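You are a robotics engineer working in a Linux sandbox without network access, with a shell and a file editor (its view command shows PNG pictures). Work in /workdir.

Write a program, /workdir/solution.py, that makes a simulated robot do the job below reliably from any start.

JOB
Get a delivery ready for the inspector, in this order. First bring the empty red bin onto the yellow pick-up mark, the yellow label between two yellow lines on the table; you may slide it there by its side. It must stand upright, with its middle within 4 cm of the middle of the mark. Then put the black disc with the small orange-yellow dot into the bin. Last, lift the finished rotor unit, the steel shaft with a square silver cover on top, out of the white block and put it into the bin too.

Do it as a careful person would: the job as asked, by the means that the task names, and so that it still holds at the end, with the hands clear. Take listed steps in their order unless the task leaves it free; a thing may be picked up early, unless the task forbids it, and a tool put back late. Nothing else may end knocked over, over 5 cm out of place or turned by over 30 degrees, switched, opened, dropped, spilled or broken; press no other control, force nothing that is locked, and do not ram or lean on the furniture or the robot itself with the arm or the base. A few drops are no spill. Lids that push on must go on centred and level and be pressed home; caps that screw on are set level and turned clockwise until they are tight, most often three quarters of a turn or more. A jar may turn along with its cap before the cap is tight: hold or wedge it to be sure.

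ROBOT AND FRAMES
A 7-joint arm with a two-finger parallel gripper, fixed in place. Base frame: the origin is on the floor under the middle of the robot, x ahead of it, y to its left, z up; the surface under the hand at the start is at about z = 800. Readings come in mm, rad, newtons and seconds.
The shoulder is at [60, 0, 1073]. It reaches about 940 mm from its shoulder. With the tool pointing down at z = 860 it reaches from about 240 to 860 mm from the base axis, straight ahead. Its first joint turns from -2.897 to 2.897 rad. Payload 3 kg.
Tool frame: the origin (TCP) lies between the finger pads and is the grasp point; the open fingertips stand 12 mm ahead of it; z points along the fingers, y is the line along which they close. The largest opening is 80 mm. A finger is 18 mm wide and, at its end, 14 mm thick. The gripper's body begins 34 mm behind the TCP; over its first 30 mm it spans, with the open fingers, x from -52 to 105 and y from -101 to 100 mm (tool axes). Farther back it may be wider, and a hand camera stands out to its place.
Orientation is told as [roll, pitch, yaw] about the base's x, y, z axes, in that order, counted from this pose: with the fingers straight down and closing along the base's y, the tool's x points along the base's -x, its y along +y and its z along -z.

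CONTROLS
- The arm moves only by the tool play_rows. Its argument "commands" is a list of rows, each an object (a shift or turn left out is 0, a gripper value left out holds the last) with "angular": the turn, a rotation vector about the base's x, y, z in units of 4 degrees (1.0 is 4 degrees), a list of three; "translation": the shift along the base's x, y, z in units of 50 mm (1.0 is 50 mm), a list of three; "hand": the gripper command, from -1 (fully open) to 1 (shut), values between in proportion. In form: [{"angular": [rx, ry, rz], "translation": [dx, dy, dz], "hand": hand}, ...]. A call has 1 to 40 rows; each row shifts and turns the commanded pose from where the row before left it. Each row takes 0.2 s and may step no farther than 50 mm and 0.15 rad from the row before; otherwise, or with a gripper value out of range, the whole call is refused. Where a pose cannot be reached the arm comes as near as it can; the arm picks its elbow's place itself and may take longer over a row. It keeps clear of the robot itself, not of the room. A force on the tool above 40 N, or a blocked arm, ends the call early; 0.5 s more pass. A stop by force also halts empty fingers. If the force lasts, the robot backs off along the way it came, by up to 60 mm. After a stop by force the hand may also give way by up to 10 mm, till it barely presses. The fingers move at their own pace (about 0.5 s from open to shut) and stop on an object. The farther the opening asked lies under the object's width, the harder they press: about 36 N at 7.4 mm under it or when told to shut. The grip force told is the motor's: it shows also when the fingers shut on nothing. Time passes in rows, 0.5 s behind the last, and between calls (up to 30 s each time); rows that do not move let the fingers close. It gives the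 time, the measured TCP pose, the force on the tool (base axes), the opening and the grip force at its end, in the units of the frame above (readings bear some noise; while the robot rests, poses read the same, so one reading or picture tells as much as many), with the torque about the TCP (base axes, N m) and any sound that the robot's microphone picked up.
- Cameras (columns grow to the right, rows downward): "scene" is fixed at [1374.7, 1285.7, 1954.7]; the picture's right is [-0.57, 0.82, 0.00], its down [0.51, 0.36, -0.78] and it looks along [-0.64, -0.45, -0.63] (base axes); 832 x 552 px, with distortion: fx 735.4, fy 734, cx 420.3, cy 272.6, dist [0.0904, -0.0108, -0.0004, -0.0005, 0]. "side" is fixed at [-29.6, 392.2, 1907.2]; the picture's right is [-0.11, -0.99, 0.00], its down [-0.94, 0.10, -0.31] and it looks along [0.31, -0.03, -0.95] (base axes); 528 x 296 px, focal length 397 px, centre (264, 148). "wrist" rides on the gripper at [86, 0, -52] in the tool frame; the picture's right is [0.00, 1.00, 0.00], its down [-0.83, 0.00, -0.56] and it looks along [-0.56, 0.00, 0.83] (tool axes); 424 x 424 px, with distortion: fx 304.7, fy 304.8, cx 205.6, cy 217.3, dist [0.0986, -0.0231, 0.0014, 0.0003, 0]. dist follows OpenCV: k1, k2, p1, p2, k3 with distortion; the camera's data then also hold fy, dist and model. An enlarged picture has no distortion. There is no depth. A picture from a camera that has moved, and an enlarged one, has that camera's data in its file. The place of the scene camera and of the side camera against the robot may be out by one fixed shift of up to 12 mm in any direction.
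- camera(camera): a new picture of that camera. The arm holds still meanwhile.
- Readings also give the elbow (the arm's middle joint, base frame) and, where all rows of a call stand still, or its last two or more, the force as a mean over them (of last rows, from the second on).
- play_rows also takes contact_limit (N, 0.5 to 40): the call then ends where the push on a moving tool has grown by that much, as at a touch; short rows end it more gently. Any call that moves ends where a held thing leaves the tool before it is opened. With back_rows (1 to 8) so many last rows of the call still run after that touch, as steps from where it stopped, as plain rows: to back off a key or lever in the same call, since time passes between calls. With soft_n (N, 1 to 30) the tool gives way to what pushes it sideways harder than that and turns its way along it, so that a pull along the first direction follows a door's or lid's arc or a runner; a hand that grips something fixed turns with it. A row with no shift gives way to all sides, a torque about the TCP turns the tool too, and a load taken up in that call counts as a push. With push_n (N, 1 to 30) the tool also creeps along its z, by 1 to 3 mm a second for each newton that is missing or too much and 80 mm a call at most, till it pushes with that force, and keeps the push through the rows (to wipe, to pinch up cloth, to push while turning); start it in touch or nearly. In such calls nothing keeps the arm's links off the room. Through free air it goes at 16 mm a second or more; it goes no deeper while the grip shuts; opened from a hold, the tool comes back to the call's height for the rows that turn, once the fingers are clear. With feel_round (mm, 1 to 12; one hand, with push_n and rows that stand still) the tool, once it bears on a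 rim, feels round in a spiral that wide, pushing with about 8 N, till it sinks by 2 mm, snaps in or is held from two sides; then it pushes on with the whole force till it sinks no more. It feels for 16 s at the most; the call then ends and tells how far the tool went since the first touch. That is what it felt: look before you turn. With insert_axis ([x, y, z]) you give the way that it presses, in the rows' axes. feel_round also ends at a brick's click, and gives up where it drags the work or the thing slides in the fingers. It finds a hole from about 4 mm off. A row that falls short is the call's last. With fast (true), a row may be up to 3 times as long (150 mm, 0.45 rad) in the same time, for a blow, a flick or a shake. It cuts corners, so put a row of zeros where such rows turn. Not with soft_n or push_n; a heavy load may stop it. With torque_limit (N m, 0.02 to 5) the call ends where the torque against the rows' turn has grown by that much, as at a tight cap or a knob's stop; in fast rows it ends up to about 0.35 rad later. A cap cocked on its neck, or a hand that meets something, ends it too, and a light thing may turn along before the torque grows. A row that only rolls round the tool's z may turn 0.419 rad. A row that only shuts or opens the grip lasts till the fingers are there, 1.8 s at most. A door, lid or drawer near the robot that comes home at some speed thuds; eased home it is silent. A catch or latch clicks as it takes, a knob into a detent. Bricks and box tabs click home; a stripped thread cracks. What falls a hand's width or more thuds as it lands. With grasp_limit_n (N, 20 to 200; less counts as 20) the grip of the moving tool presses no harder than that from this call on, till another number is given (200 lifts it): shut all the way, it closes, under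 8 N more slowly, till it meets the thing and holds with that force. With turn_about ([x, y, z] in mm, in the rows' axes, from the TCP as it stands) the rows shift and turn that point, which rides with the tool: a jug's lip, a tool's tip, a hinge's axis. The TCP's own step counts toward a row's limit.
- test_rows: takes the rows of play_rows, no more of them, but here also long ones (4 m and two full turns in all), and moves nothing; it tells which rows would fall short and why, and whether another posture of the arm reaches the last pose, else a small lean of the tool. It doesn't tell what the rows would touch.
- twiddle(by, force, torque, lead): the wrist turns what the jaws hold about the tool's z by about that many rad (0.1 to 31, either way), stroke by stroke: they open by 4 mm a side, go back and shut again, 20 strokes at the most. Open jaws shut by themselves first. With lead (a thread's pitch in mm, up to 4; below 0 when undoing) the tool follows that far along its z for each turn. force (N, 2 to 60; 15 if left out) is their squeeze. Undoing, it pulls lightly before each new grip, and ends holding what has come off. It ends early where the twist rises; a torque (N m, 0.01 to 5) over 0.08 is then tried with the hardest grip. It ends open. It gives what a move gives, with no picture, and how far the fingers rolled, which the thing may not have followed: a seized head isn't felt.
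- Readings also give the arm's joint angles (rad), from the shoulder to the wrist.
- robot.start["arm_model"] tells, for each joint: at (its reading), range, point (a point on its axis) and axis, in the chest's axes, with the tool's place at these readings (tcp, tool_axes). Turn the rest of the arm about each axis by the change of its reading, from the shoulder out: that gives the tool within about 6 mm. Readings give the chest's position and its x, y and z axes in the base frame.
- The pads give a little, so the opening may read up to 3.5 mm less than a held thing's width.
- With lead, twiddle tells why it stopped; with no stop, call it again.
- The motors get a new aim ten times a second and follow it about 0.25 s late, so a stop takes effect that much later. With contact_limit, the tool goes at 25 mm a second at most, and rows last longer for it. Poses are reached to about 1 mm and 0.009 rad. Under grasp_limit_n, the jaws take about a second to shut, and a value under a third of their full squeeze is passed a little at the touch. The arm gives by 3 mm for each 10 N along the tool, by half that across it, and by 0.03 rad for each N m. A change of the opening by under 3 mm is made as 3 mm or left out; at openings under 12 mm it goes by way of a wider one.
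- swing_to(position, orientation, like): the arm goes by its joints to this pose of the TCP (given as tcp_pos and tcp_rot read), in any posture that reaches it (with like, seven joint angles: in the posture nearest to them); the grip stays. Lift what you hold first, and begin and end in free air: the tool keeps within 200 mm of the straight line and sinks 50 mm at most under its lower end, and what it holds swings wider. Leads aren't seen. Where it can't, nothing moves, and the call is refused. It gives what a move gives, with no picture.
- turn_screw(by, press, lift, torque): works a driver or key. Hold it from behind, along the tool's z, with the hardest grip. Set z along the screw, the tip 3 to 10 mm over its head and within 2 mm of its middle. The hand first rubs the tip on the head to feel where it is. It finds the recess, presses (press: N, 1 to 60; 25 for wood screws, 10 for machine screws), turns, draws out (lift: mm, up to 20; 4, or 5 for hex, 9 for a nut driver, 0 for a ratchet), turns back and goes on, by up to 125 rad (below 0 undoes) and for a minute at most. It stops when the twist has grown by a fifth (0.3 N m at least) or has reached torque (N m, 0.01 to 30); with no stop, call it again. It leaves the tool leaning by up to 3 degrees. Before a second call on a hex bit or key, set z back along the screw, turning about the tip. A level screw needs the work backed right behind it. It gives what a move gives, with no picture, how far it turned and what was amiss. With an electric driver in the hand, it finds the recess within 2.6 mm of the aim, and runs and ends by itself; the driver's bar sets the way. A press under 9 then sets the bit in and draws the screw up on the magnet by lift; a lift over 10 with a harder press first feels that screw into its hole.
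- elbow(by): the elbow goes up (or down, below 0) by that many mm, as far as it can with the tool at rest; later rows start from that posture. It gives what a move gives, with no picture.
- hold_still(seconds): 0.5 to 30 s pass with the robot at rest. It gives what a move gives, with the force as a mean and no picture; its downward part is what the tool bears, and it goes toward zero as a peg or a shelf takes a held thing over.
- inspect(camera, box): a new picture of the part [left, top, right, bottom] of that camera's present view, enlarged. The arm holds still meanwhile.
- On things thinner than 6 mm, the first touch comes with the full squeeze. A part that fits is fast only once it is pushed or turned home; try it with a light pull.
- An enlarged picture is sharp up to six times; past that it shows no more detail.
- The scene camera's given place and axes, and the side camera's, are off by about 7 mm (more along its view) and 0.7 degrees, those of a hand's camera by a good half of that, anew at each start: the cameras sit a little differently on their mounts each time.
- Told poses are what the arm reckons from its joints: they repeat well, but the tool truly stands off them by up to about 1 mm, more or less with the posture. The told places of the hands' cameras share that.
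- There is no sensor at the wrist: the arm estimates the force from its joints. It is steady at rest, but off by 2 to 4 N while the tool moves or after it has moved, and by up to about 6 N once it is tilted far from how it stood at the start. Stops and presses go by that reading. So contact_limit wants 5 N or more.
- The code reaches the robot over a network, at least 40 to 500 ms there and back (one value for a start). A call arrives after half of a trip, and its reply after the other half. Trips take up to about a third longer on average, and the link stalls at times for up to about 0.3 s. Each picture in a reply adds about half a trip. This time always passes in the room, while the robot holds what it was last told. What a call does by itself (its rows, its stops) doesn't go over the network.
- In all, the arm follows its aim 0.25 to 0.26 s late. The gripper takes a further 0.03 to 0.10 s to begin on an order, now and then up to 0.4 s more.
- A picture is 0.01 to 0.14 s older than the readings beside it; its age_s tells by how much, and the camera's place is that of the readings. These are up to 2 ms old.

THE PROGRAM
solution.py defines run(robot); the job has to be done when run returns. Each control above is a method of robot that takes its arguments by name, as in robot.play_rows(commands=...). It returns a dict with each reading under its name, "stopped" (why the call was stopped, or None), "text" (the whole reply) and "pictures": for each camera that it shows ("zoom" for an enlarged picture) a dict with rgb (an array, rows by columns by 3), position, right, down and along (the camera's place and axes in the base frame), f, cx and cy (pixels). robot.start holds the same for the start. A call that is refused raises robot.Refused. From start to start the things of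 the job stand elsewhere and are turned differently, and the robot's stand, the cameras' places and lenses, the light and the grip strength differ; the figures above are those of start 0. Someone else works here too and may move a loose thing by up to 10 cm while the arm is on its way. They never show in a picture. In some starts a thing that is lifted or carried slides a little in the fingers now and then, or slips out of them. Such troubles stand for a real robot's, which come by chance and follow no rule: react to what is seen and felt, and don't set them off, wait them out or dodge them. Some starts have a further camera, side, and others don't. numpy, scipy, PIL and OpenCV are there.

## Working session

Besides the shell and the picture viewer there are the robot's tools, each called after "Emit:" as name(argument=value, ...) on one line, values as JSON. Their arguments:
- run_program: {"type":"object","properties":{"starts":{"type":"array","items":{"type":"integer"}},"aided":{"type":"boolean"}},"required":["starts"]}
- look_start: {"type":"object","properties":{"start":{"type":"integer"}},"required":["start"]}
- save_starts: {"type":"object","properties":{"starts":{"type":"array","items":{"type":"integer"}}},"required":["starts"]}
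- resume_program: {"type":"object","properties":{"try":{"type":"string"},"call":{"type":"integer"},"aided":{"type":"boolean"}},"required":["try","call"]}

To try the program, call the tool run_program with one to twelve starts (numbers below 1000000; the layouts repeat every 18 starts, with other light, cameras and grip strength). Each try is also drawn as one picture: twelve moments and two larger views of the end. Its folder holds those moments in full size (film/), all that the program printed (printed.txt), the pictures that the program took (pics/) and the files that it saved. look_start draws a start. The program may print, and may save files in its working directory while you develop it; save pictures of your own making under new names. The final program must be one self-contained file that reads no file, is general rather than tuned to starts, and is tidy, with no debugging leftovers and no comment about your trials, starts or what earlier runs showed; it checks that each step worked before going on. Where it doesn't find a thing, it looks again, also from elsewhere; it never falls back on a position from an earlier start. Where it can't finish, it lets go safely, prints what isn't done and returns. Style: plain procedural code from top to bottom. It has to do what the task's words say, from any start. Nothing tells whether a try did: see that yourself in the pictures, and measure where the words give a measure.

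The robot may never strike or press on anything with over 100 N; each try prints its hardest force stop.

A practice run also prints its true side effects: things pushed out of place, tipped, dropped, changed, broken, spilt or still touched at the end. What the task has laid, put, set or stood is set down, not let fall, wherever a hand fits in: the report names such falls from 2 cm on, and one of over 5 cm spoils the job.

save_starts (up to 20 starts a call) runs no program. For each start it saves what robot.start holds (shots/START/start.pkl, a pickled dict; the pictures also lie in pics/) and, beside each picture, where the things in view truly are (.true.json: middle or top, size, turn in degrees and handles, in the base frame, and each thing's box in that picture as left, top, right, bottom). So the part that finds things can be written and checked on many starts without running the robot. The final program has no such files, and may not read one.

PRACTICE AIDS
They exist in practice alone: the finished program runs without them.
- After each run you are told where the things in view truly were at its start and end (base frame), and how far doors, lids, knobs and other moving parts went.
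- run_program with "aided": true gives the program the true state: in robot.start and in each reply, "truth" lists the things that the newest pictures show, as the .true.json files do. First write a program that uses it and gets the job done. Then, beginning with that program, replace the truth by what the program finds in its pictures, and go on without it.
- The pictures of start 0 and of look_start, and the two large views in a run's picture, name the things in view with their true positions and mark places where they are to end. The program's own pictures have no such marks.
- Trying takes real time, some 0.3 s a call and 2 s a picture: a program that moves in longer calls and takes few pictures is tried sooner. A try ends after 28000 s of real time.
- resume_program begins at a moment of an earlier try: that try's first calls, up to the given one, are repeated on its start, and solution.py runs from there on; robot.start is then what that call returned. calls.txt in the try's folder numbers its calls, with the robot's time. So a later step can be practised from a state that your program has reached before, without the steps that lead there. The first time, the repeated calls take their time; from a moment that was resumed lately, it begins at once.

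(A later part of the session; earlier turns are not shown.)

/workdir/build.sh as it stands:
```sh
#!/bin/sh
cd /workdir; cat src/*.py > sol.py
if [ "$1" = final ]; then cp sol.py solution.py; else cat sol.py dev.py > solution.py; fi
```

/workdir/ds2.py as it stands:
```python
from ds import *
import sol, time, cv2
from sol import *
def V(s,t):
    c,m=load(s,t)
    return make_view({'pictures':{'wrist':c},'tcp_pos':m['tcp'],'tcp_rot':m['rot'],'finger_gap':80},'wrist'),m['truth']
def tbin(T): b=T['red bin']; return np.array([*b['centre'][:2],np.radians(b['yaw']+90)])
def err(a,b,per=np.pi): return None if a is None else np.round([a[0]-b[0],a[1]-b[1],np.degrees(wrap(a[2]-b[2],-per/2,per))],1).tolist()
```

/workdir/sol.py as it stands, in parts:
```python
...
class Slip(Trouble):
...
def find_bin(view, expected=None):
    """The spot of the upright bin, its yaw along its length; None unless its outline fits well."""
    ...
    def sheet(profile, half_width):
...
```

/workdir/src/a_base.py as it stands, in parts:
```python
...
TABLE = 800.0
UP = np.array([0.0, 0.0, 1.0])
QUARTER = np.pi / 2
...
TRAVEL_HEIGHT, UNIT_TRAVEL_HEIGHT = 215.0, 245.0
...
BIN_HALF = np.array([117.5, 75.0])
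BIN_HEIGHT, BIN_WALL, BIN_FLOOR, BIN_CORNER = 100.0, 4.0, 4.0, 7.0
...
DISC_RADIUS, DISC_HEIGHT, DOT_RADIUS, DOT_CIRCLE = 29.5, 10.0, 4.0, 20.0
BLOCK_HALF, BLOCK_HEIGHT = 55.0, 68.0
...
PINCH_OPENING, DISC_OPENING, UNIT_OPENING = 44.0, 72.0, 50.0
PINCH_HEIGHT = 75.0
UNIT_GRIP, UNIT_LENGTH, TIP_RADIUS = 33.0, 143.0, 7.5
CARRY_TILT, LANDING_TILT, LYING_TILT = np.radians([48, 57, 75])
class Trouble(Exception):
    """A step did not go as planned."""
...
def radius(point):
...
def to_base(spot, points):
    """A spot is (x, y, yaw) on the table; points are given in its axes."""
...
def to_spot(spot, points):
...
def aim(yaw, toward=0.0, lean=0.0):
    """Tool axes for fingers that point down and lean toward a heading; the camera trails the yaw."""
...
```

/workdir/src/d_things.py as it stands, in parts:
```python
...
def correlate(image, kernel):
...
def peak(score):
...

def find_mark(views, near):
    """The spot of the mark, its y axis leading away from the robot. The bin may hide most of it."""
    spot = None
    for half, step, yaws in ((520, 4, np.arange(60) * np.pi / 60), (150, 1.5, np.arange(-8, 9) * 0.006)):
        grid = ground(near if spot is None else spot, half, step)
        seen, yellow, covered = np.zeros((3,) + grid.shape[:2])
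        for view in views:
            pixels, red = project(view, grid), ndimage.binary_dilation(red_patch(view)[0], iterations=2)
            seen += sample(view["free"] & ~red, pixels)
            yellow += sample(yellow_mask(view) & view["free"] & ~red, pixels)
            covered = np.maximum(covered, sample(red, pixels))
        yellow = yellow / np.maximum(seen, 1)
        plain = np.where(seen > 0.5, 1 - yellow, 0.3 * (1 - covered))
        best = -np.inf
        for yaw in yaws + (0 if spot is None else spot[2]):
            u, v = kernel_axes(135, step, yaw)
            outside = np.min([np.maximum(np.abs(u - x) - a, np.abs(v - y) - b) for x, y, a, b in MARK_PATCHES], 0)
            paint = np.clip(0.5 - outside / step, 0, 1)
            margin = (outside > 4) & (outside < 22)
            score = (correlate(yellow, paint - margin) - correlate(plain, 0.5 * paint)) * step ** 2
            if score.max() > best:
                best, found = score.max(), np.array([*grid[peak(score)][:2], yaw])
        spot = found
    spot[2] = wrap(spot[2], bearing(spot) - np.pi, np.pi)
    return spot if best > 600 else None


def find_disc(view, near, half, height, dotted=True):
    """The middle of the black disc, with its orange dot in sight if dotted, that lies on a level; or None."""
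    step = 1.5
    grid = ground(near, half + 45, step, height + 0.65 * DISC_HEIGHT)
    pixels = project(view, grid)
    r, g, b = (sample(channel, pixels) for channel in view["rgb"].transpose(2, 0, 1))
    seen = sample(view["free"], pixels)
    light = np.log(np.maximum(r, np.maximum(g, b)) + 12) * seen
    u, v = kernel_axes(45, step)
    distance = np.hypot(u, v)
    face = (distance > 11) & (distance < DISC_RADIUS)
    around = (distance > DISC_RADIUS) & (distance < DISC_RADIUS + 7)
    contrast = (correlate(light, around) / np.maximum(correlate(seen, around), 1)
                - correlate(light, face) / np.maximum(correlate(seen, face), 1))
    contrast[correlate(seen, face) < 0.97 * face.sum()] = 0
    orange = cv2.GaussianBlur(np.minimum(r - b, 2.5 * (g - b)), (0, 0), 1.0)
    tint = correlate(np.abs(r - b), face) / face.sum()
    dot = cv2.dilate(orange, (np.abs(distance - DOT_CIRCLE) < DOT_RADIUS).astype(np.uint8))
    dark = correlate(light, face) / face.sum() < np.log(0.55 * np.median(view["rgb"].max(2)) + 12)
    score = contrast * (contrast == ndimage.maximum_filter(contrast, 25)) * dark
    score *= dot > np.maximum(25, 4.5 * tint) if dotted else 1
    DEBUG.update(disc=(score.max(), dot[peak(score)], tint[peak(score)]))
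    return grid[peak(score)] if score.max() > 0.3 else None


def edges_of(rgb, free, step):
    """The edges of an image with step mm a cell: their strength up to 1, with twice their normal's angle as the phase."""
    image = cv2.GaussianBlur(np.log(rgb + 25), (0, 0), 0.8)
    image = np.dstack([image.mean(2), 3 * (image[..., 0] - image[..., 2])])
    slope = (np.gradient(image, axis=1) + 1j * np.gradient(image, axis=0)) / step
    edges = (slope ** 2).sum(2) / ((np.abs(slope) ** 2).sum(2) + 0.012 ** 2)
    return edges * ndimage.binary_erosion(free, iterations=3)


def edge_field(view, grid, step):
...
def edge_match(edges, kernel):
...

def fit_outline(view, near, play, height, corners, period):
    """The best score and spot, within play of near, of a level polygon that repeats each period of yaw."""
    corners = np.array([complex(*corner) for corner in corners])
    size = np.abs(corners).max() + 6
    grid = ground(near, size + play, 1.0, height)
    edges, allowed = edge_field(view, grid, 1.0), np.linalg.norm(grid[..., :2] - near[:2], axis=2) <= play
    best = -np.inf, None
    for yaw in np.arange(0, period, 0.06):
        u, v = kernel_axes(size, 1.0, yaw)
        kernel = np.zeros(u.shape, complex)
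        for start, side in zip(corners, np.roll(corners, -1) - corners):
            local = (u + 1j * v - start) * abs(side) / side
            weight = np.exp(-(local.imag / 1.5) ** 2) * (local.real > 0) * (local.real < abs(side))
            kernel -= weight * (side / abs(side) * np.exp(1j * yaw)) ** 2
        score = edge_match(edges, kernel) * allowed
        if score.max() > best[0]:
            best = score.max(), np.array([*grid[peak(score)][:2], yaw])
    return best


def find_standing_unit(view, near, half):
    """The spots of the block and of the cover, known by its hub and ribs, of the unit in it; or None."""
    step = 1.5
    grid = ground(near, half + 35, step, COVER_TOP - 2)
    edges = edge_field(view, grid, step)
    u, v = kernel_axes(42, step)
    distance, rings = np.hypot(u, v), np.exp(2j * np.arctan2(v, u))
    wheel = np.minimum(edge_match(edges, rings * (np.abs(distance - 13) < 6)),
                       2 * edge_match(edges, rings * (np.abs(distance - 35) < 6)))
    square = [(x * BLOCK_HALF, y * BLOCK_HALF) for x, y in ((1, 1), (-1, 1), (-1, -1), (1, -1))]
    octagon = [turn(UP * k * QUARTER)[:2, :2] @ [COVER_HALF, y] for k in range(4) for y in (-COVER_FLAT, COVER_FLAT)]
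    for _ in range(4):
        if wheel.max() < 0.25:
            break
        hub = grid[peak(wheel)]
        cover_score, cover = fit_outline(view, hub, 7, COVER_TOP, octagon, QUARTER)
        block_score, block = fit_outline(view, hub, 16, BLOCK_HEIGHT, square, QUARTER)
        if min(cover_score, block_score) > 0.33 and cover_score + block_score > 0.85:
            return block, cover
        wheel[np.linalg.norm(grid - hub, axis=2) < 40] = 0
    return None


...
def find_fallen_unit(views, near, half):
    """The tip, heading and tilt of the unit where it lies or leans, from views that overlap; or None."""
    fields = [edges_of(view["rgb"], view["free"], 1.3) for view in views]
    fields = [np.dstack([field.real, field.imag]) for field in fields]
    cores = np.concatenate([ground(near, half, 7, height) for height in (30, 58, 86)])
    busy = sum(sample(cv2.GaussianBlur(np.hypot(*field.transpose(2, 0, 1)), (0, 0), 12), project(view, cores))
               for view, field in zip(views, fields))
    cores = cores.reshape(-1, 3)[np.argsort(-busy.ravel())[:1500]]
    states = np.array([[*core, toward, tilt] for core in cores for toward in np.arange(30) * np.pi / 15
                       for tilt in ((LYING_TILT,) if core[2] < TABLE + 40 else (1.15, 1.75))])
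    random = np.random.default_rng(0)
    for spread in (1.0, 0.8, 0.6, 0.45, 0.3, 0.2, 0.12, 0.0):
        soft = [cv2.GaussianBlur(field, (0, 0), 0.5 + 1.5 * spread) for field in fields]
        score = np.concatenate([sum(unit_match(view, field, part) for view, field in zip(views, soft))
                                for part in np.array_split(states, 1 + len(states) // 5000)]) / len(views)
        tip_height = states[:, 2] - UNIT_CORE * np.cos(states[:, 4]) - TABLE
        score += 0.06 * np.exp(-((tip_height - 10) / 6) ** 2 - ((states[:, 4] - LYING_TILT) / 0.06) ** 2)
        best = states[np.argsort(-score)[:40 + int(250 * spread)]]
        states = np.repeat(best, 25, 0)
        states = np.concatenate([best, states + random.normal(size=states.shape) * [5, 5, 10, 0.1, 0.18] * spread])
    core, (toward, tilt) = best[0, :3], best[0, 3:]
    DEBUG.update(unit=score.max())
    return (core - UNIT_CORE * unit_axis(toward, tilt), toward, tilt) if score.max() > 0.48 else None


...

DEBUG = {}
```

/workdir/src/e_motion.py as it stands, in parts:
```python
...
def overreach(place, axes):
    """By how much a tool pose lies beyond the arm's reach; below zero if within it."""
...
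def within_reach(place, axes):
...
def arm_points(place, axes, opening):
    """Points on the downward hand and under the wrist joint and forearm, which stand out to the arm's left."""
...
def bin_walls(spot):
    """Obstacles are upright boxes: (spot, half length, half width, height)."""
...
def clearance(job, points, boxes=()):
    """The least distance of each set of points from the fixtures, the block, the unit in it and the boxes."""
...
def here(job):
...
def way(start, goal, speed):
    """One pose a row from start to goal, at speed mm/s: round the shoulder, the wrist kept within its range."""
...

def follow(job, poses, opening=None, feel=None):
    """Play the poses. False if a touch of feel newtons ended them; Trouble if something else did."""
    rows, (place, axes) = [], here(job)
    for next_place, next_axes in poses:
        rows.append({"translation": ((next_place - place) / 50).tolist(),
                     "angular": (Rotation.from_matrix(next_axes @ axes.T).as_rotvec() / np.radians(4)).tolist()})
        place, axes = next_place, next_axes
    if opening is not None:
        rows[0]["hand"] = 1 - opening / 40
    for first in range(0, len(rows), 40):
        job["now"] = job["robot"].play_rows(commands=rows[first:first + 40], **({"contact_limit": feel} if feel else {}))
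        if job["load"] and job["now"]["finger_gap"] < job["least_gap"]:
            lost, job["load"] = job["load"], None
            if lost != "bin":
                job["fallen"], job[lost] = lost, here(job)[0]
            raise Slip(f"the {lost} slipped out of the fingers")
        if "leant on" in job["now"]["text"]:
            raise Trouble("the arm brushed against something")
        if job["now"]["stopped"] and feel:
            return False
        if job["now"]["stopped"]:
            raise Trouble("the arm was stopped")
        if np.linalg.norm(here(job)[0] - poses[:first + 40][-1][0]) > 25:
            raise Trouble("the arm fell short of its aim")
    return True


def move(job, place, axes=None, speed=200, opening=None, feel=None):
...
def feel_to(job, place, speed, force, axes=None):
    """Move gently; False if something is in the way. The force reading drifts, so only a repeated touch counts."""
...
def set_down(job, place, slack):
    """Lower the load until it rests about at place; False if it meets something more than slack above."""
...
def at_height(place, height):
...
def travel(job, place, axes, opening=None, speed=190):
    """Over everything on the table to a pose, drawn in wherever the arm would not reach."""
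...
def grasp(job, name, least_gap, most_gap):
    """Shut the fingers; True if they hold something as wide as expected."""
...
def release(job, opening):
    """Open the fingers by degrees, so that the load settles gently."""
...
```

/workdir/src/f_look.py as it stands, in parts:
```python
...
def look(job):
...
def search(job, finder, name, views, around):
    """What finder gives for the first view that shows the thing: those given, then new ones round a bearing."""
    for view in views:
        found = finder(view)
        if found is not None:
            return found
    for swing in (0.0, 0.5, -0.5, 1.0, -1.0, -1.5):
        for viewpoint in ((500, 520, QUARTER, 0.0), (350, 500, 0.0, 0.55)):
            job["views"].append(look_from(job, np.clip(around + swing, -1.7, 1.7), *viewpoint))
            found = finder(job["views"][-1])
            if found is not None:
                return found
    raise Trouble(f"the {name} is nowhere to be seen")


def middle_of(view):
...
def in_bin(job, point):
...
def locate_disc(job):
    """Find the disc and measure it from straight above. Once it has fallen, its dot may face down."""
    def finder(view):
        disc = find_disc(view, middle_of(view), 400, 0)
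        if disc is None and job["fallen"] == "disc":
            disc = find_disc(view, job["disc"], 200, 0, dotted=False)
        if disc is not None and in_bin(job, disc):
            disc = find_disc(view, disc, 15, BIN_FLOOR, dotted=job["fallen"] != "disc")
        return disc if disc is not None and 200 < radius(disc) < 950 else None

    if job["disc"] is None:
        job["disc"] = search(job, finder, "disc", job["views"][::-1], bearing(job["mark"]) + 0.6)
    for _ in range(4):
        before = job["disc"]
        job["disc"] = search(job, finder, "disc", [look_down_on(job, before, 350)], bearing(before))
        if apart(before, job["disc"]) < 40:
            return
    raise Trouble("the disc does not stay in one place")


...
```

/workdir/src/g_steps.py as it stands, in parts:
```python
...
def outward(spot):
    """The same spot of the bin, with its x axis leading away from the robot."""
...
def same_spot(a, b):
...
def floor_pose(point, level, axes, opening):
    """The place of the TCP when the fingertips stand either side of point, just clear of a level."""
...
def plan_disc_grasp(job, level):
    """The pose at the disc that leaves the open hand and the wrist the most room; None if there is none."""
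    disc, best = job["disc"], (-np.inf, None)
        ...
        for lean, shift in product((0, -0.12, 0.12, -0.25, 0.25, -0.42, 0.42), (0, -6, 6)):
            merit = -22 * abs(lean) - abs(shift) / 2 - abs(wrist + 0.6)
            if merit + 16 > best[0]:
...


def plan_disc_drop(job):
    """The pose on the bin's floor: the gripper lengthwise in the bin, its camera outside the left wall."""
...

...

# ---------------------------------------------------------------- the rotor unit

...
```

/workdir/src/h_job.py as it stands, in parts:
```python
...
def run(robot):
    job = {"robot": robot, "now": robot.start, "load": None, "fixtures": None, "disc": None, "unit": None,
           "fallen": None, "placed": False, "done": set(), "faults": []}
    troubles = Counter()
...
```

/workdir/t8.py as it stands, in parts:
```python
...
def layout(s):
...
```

View /workdir/v/a.png

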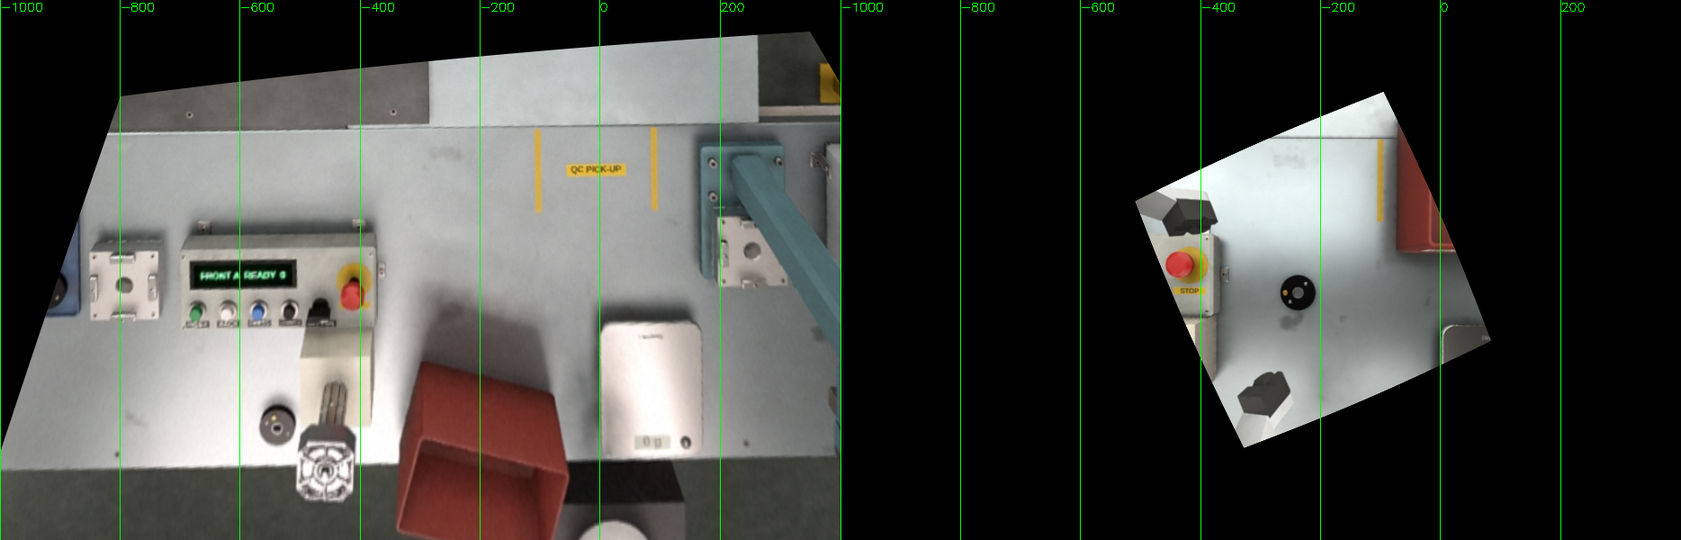

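```bash
cd /workdir && cp -r src src_bak2 && cat > ed.py <<'E'
def sub(f,a,b):
    f='src/'+f; s=open(f).read(); assert s.count(a)==1,(f,a,s.count(a)); open(f,'w').write(s.replace(a,b))
def cut(f,a,b,new):
    f='src/'+f; s=open(f).read(); i=s.index(a); j=s.index(b,i) if b else len(s); open(f,'w').write(s[:i]+new+s[j:])
E
python - <<'P'
from ed import *
sub('d_things.py','''    score = contrast * (contrast == ndimage.maximum_filter(contrast, 25)) * dark
    score *= dot > np.maximum(25, 4.5 * tint) if dotted else 1
    DEBUG.update(disc=(score.max(), dot[peak(score)], tint[peak(score)]))
''','''    rim = edge_match(edge_field(view, grid, step), np.exp(2j * np.arctan2(v, u)) * (np.abs(distance - DISC_RADIUS) < 2.3))
    score = contrast * (contrast == ndimage.maximum_filter(contrast, 25)) * dark * (ndimage.maximum_filter(rim, 7) > 0.65)
    score *= dot > np.maximum(25, 4.5 * tint) if dotted else 1
''')
sub('d_things.py','''    DEBUG.update(unit=score.max())
''','')
sub('d_things.py','''

DEBUG = {}
''','''

''')
# move the edge helpers above find_disc
s=open('src/d_things.py').read()
i=s.index('def edges_of'); j=s.index('def fit_outline'); k=s.index('def find_mark')
open('src/d_things.py','w').write(s[:k]+s[i:j]+s[k:i]+s[j:])
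sub('d_things.py','''    square = [(x * BLOCK_HALF''','''    ribs = correlate(np.abs(edges), (distance < 36) / (distance < 36).sum())
    square = [(x * BLOCK_HALF''')
sub('d_things.py','''        if min(cover_score, block_score) > 0.33 and cover_score + block_score > 0.85:
''','''        if block_score > 0.33 and cover_score + ribs[peak(wheel)] > 1.22:
''')
sub('e_motion.py','''            if lost != "bin":
                job["fallen"], job[lost] = lost, here(job)[0]
''','''            if lost != "bin":
                job[lost] = here(job)[0]
                if job[lost][2] > TABLE + HARMLESS_HEIGHT:
                    job["fallen"], job["dotted"] = lost, job["dotted"] and lost != "disc"
''')
sub('a_base.py','''PINCH_HEIGHT = 75.0
''','''PINCH_HEIGHT, LOW_LIFT, HARMLESS_HEIGHT = 75.0, 28.0, 55.0
''')
sub('h_job.py','''"fallen": None, "placed"''','''"fallen": None, "dotted": True, "placed"''')
cut('f_look.py','''    def finder(view):
        disc = find_disc(view, middle_of''','''    if job["disc"] is None:''','''    def finder(view):
        disc = find_disc(view, middle_of(view), 400, 0)
        if disc is None and not job["dotted"]:
            disc = find_disc(view, job["disc"], 300, 0, dotted=False)
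        if disc is not None and in_bin(job, disc):
            disc = find_disc(view, disc, 15, BIN_FLOOR, job["dotted"])
        return disc if disc is not None and 200 < radius(disc) < 900 else None

''')
sub('f_look.py','((500, 520, QUARTER, 0.0), (350','((570, 520, QUARTER, 0.0), (350')
cut('g_steps.py','def plan_disc_drop','# ---------------------------------------------------------------- the rotor unit','''def plan_disc_drop(job, side=1):
    """The pose on the bin's floor: the gripper lengthwise in the bin, its camera outside the left or the right wall."""
    spot, best = outward(job["bin"]), (-np.inf, None)
    for lean, x in product(np.arange(7) * 0.035, range(-6, 22, 3)):
        axes = aim(spot[2] - side * QUARTER, spot[2], lean)
        place = floor_pose(to_base(spot, [x, side * 30, 0]), BIN_FLOOR, axes, DISC_OPENING)
        room = clearance(job, arm_points(place, axes, DISC_OPENING), bin_walls(spot))
        merit = -abs(x - 70 * lean) - 60 * lean - max(overreach(place, axes) + 4, 0)
        if room > 1 and overreach(place, axes) < 2 and merit > best[0]:
            best = merit, (place, axes)
    return best[1]


def plan_disc_route(job, start, end):
    """The poses from start toward end, just clear of the table, for as far as the hand has room."""
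    height, box = start[0][2] - TABLE, [(job["bin"], *BIN_HALF + 20, BIN_HEIGHT)]
    end, best = (at_height(end[0], height), end[1]), (np.inf, None)
    for corner in to_base(job["mark"], list(product(range(-330, -20, 50), (-450, -400, -340), [height]))):
        for axes in (start[1], end[1]):
            poses = [start] + way(start, (corner, axes), 140) + way((corner, axes), end, 140)
            room = clearance(job, np.array([arm_points(*pose, 60)[::2] for pose in poses]), box)
            poses = poses[:np.argmax(np.append(room < min(room[0] - 1, 20), True))]
            cost = 0.3 * len(poses) + len(way(poses[-1], end, 140)) + np.maximum(35 - room[1:len(poses)], 0).sum() / 40
            if cost < best[0]:
                best = cost, poses
    return best[1]


def pick_disc(job, place, axes):
    """Down to the disc and grasp it; it may lie on something low."""
    travel(job, at_height(place, TRAVEL_HEIGHT), axes, opening=80)
    hemmed_in = clearance(job, arm_points(place, axes, 80), bin_walls(job["bin"])) < 15
    move(job, at_height(place, BIN_HEIGHT + 25 if hemmed_in else 70), axes)
    if not feel_to(job, place, 25, 7, axes) and here(job)[0][2] > place[2] + 24:
        raise Trouble("the hand met something above the disc")
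    if not grasp(job, "disc", 54, 63):
        release(job, 80)
        raise Trouble("the fingers missed the disc")
    job["rest"] = here(job)


def bring_disc(job, pose, drop):
    """Grasp the disc, carry it low to the bin's left side, and look whether the bin is still there."""
    beside = within_reach(to_base(outward(job["bin"]), [-22, 130, TRAVEL_HEIGHT]), drop[1]), drop[1]
    route = plan_disc_route(job, (pose[0] + UP * LOW_LIFT, pose[1]), beside)
    top = within_reach(at_height(route[-1][0], TRAVEL_HEIGHT), route[-1][1]), route[-1][1]
    pick_disc(job, *pose)
    job["fallen"] = None
    follow(job, way(here(job), route[0], 60) + route + way(route[-1], top, 150) + way(top, beside, 190))
    seen = find_bin(look(job), job["bin"])
    if seen is None or not same_spot(seen, job["bin"]):
        raise Trouble("the bin is no longer where it was")
    move(job, at_height(beside[0], BIN_HEIGHT + 36), drop[1])


def put_disc(job):
    """One try with the disc. It counts as done once it is seen in the bin, where the hand has set it."""
    locate_disc(job)
    inside = in_bin(job, job["disc"])
    pose = plan_disc_grasp(job, BIN_FLOOR if inside else 0)
    if inside and (job["fallen"] != "disc" or pose is None):
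        job["done"].add("disc")
        if job["fallen"] == "disc":
            job["faults"].append("the disc fell into the bin and could not be set down by hand")
        return
    if pose is None:
        raise Trouble("there is no room for the hand at the disc")
    drop = plan_disc_drop(job)
    if inside:
        drop = plan_disc_drop(job, -np.sign(to_spot(outward(job["bin"]), job["disc"])[1])) or pose
        pick_disc(job, *pose)
        move(job, at_height(pose[0], BIN_HEIGHT + 36), pose[1], speed=60)
    else:
        bring_disc(job, pose, drop)
    travel_level(job, at_height(drop[0], BIN_HEIGHT + 36), drop[1])
    if not set_down(job, drop[0], 16):
        raise Trouble("the disc does not go into the bin")
    release(job, DISC_OPENING)
    job["disc"], job["fallen"] = here(job)[0], None


''')
sub('g_steps.py','travel_level(job, at_height(drop[0], BIN_HEIGHT + 36), drop[1])','move(job, at_height(drop[0], BIN_HEIGHT + 36), drop[1], speed=120)')
sub('g_steps.py','merit = -22 * abs(lean) - abs(shift) / 2 - abs(wrist + 0.6)','merit = -22 * abs(lean) - abs(shift) / 2 - 1.5 * abs(wrist + 1.2)')
P
./build.sh; cat t5.py; sed -n 1,30p t8.py
```

```text
from ds2 import *
import pickle,os
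# offline planning on all layouts, with the true places
for s in range(18):
    T={}
    for c in ('scene','wrist','side'):
        for x in json.load(open(f'shots/{s}/pics/000_{c}.true.json'))['things']: T[x['name']]=x
    m=T['yellow pick-up mark']; ms=np.array([*m['top'][:2],np.radians(m['yaw'])]); u=T['pressed rotor unit']['centre']
    fx=[(x,y,0) for x in range(160,320,10) for y in range(-180,50,10)]+[(x,y,0) for x in range(-450,-355,10) for y in range(-195,-100,10)]
    job=dict(mark=ms,bin=tbin(T),block=np.array([u[0],u[1],ms[2]]),cover=np.array([u[0],u[1],ms[2]]),fixtures=cKDTree(to_base(ms,fx)[:,:2]),done=set())
    t0=time.time(); pinch,spots,room=plan_bin_move(job,26); t1=time.time()
    L=lambda p:(to_spot(ms,at_height(p,0))[:2].round().tolist(),round(np.degrees(p[2]-spots[-1][2])))
    ps=[pinch_pose(q,pinch,26) for q in spots]
    job['bin']=spots[-1]; d=plan_disc_drop(job); job["disc"]=np.array(T["test disc"]["centre"]); g=plan_disc_grasp(job,0); t2=time.time(); cr=plan_disc_route(job,at_height(job["disc"],215),at_height(d[0]+100*heading(ms[2]+np.pi),215)); t2=time.time()-t2
    st=pickle.load(open(f'shots/{s}/start.pkl','rb'))
    print(s,f'{t1-t0:.1f}s','pinch',np.round(pinch,1),len(spots),L(spots[0]),L(spots[len(spots)//2]),'room',room.round(),'lean',round(max(np.degrees(np.arccos(-a[2,2])) for _,a in ps),1),
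      '| drop',to_spot(outward(job['bin']),d[0]).round(),round(np.degrees(np.arccos(-d[1][2,2]))),overreach(*d[:2]).round(),clearance(job,d[0]+hand_points(72)@d[1].T,bin_walls(job['bin'])).round(),
      '| grasp',round(np.degrees(wrist_yaw(tilt_and_yaw(g[1])[1],g[0]))),round(np.degrees(np.arccos(-g[1][2,2]))),clearance(job,g[0]+hand_points(80)@g[1].T).round(),"corner",to_spot(ms,cr)[:2].round(),round(t2,1),"foot",to_spot(ms,free_foot(job))[:2].round())
from ds2 import *
import pickle
# routes and disc-grasp feasibility maps
def layout(s):
    T={}
    for c in ('scene','wrist','side'):
        for x in json.load(open(f'shots/{s}/pics/000_{c}.true.json'))['things']: T[x['name']]=x
    m=T['yellow pick-up mark']; ms=np.array([*m['top'][:2],np.radians(m['yaw'])]); u=T['pressed rotor unit']['centre']
    fx=[(x,y,0) for x in range(160,320,10) for y in range(-180,50,10)]+[(x,y,0) for x in range(-700,-355,10) for y in range(-195,-60,10)]
    job=dict(mark=ms,block=np.array([u[0],u[1],ms[2]]),cover=np.array([u[0],u[1],ms[2]]),fixtures=cKDTree(to_base(ms,fx)[:,:2]),done=set(),disc=np.array(T['test disc']['centre']))
    job['bin']=bin_goal(job); return job,T
if __name__=='__main__':
  ims=[]
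  for s in (5,6,11,13,15,2):
    job,T=layout(s); ms=job['mark']; im=np.full((250,300,3),255,np.uint8)
    P=lambda p:tuple(int(v) for v in (to_spot(ms,at_height(p,0))[:2]*[1,-1]+[650,170])/2.8)
    box=lambda sp,a,b,c:cv2.polylines(im,[np.array([P(q) for q in to_base(sp,[(a,b,0),(-a,b,0),(-a,-b,0),(a,-b,0)])])],True,c,1)
    box(job['bin'],*BIN_HALF,(255,0,0)); box(job['block'],55,55,(0,0,0))
    for q in job['fixtures'].data[::3]: cv2.circle(im,P(q),1,(0,150,150),-1)
    d=plan_disc_drop(job); g=plan_disc_grasp(job,0); be=to_base(job['bin'],[-22,130,215]); st=at_height(job['disc'],215)
    cs=plan_disc_route(job,st,be); cs=[st,*np.atleast_2d(cs),be]; L=aim(0.)
    for a,b in zip(cs,cs[1:]):
        for p,_ in way((a,L),(b,L),60): cv2.circle(im,P(p),1,(0,0,255),-1)
    cv2.circle(im,P(job['disc']),10,(0,0,0),1); ang=lambda a:round(np.degrees(np.arccos(min(1,-a[2,2]))))
    if s in (11,13):
      for x in range(-200,60,14):
        for y in range(-110,50,14):
            p=to_base(ms,[x,y,6]); j=dict(job,disc=p)
            if clearance(j,p[None],bin_walls(job['bin']))<29: continue
            q=plan_disc_grasp(j,4 if in_bin(j,p) else 0)
```

```bash
cd /workdir && cat > t12.py <<'E'
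from t8 import *
ims=[]
for s in range(18):
    job,T=layout(s); ms=job['mark']; im=np.full((230,290,3),255,np.uint8)
    P=lambda p:tuple(int(v) for v in (to_spot(ms,at_height(p,0))[:2]*[1,-1]+[650,130])/2.8)
    box=lambda sp,a,b,c:cv2.polylines(im,[np.array([P(q) for q in to_base(sp,[(a,b,0),(-a,b,0),(-a,-b,0),(a,-b,0)])])],True,c,1)
    box(job['bin'],*BIN_HALF,(255,0,0)); box(job['block'],55,55,(0,0,0))
    for q in job['fixtures'].data[::3]: cv2.circle(im,P(q),1,(0,150,150),-1)
    d=plan_disc_drop(job); g=plan_disc_grasp(job,0); be=within_reach(to_base(outward(job['bin']),[-22,130,215]),d[1]),d[1]
    t0=time.time(); r=plan_disc_route(job,(g[0]+UP*28,g[1]),be); t0=time.time()-t0
    for k,(p,a) in enumerate(r):
        cv2.circle(im,P(p),1,(0,0,255),-1)
        if k%5==0 or k==len(r)-1: cv2.line(im,P(p-101*a[:,1]),P(p+101*a[:,1]),(0,180,0)); cv2.line(im,P(p),P(p+110*a[:,0]),(200,0,200))
    hi=way((at_height(r[-1][0],215),r[-1][1]),be,190)
    for p,a in hi: cv2.circle(im,P(p),1,(255,0,0),-1)
    cv2.circle(im,P(job['disc']),10,(0,0,0),1)
    cv2.putText(im,f"{s} low{len(r)} hi{len(hi)} {t0:.1f}s R{plan_disc_drop(job,-1) is not None} o{max(overreach(*p) for p in r):.0f}",(2,12),0,0.42,(0,0,0),1); ims.append(im)
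sheet(ims,6)
E
python t12.py
```

```text
(no output)
```

View /workdir/v/a.png

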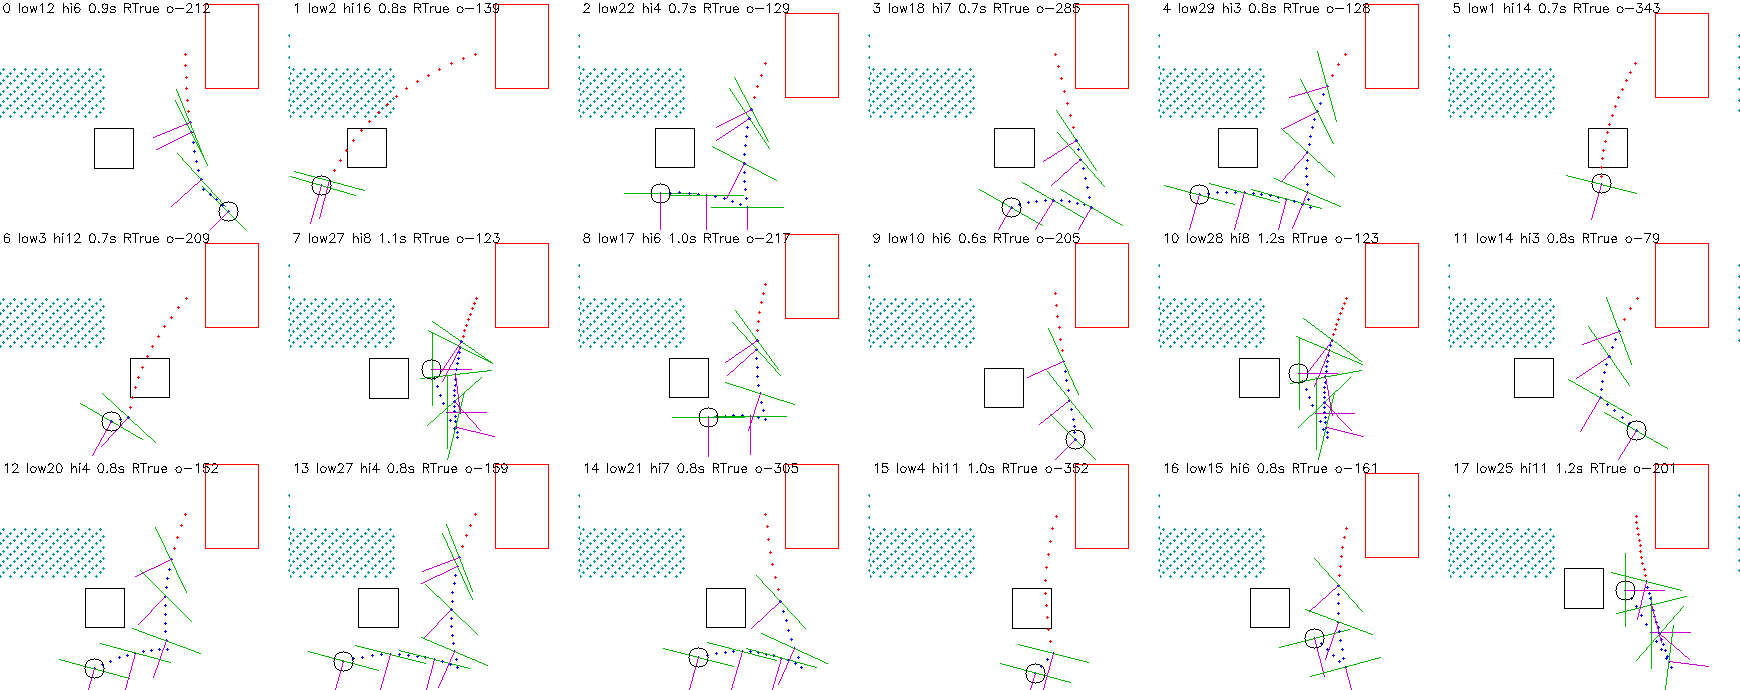

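```bash
cd /workdir && python - <<'P'
from ed import *
cut('g_steps.py','def plan_disc_route','def pick_disc','''def plan_disc_route(job, start, end):
    """The poses from start toward end, round the block and just clear of the table, for as far as the hand has room."""
    x, y, height = to_spot(job["mark"], start[0])
    block_x, block_y, _ = to_spot(job["mark"], at_height(job["block"], 0))
    end, box, best = (at_height(end[0], height), end[1]), [(job["bin"], *BIN_HALF + 20, BIN_HEIGHT)], (np.inf, None)
    for right, front, back_off, axes in product((130, 190, 250), (-40, 40, 110, 150), (False, True), (start[1], end[1])):
        aside = to_base(job["mark"], [x, min(y, block_y - front) if back_off else y, height]), start[1]
        corner = to_base(job["mark"], [block_x + right, block_y - front, height]), axes
        poses = [start] + line(start, aside, 100) + line(aside, corner, 140) + line(corner, end, 140)
        room = clearance(job, np.array([arm_points(*pose, 60)[::2] for pose in poses]), box)
        poses = poses[:np.argmax(np.append(room < min(room[0] - 1, 20), True))]
        cost = 0.25 * len(poses) + len(way(poses[-1], end, 140)) + np.maximum(35 - room[1:len(poses)], 0).sum() / 50
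        if cost < best[0]:
            best = cost, poses
    return best[1]


''')
sub('e_motion.py','''def follow(job,''','''def line(start, goal, speed):
    """Like way, but straight."""
    poses = way(start, goal, speed)
    return [(place, axes) for place, (_, axes) in zip(np.linspace(start[0], goal[0], len(poses) + 1)[1:], poses)]


def follow(job,''')
P
./build.sh; python t12.py
```

```text
(no output)
```

View /workdir/v/a.png

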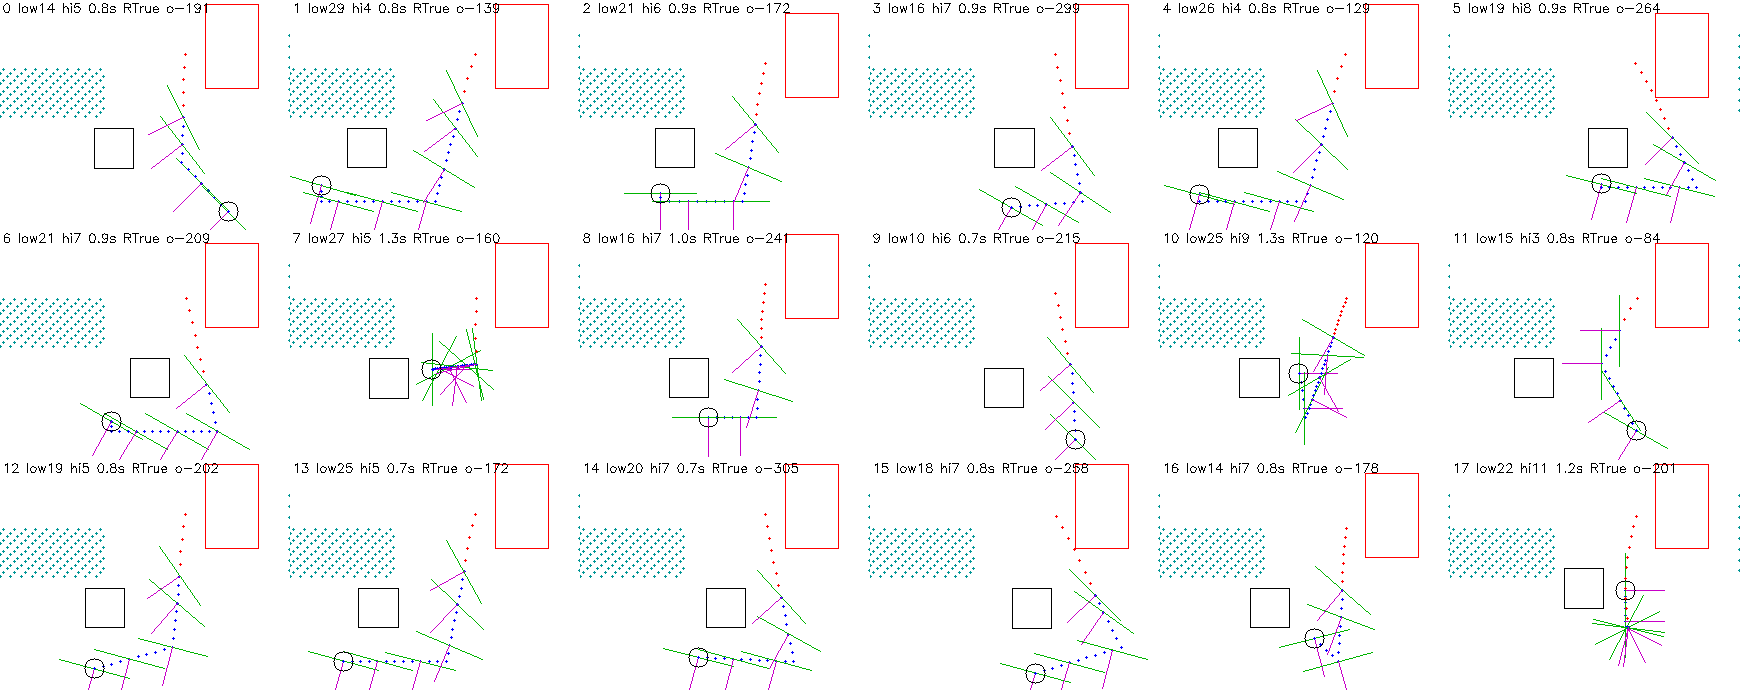

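```bash
cd /workdir
./build.sh
```

```text
(no output)
```

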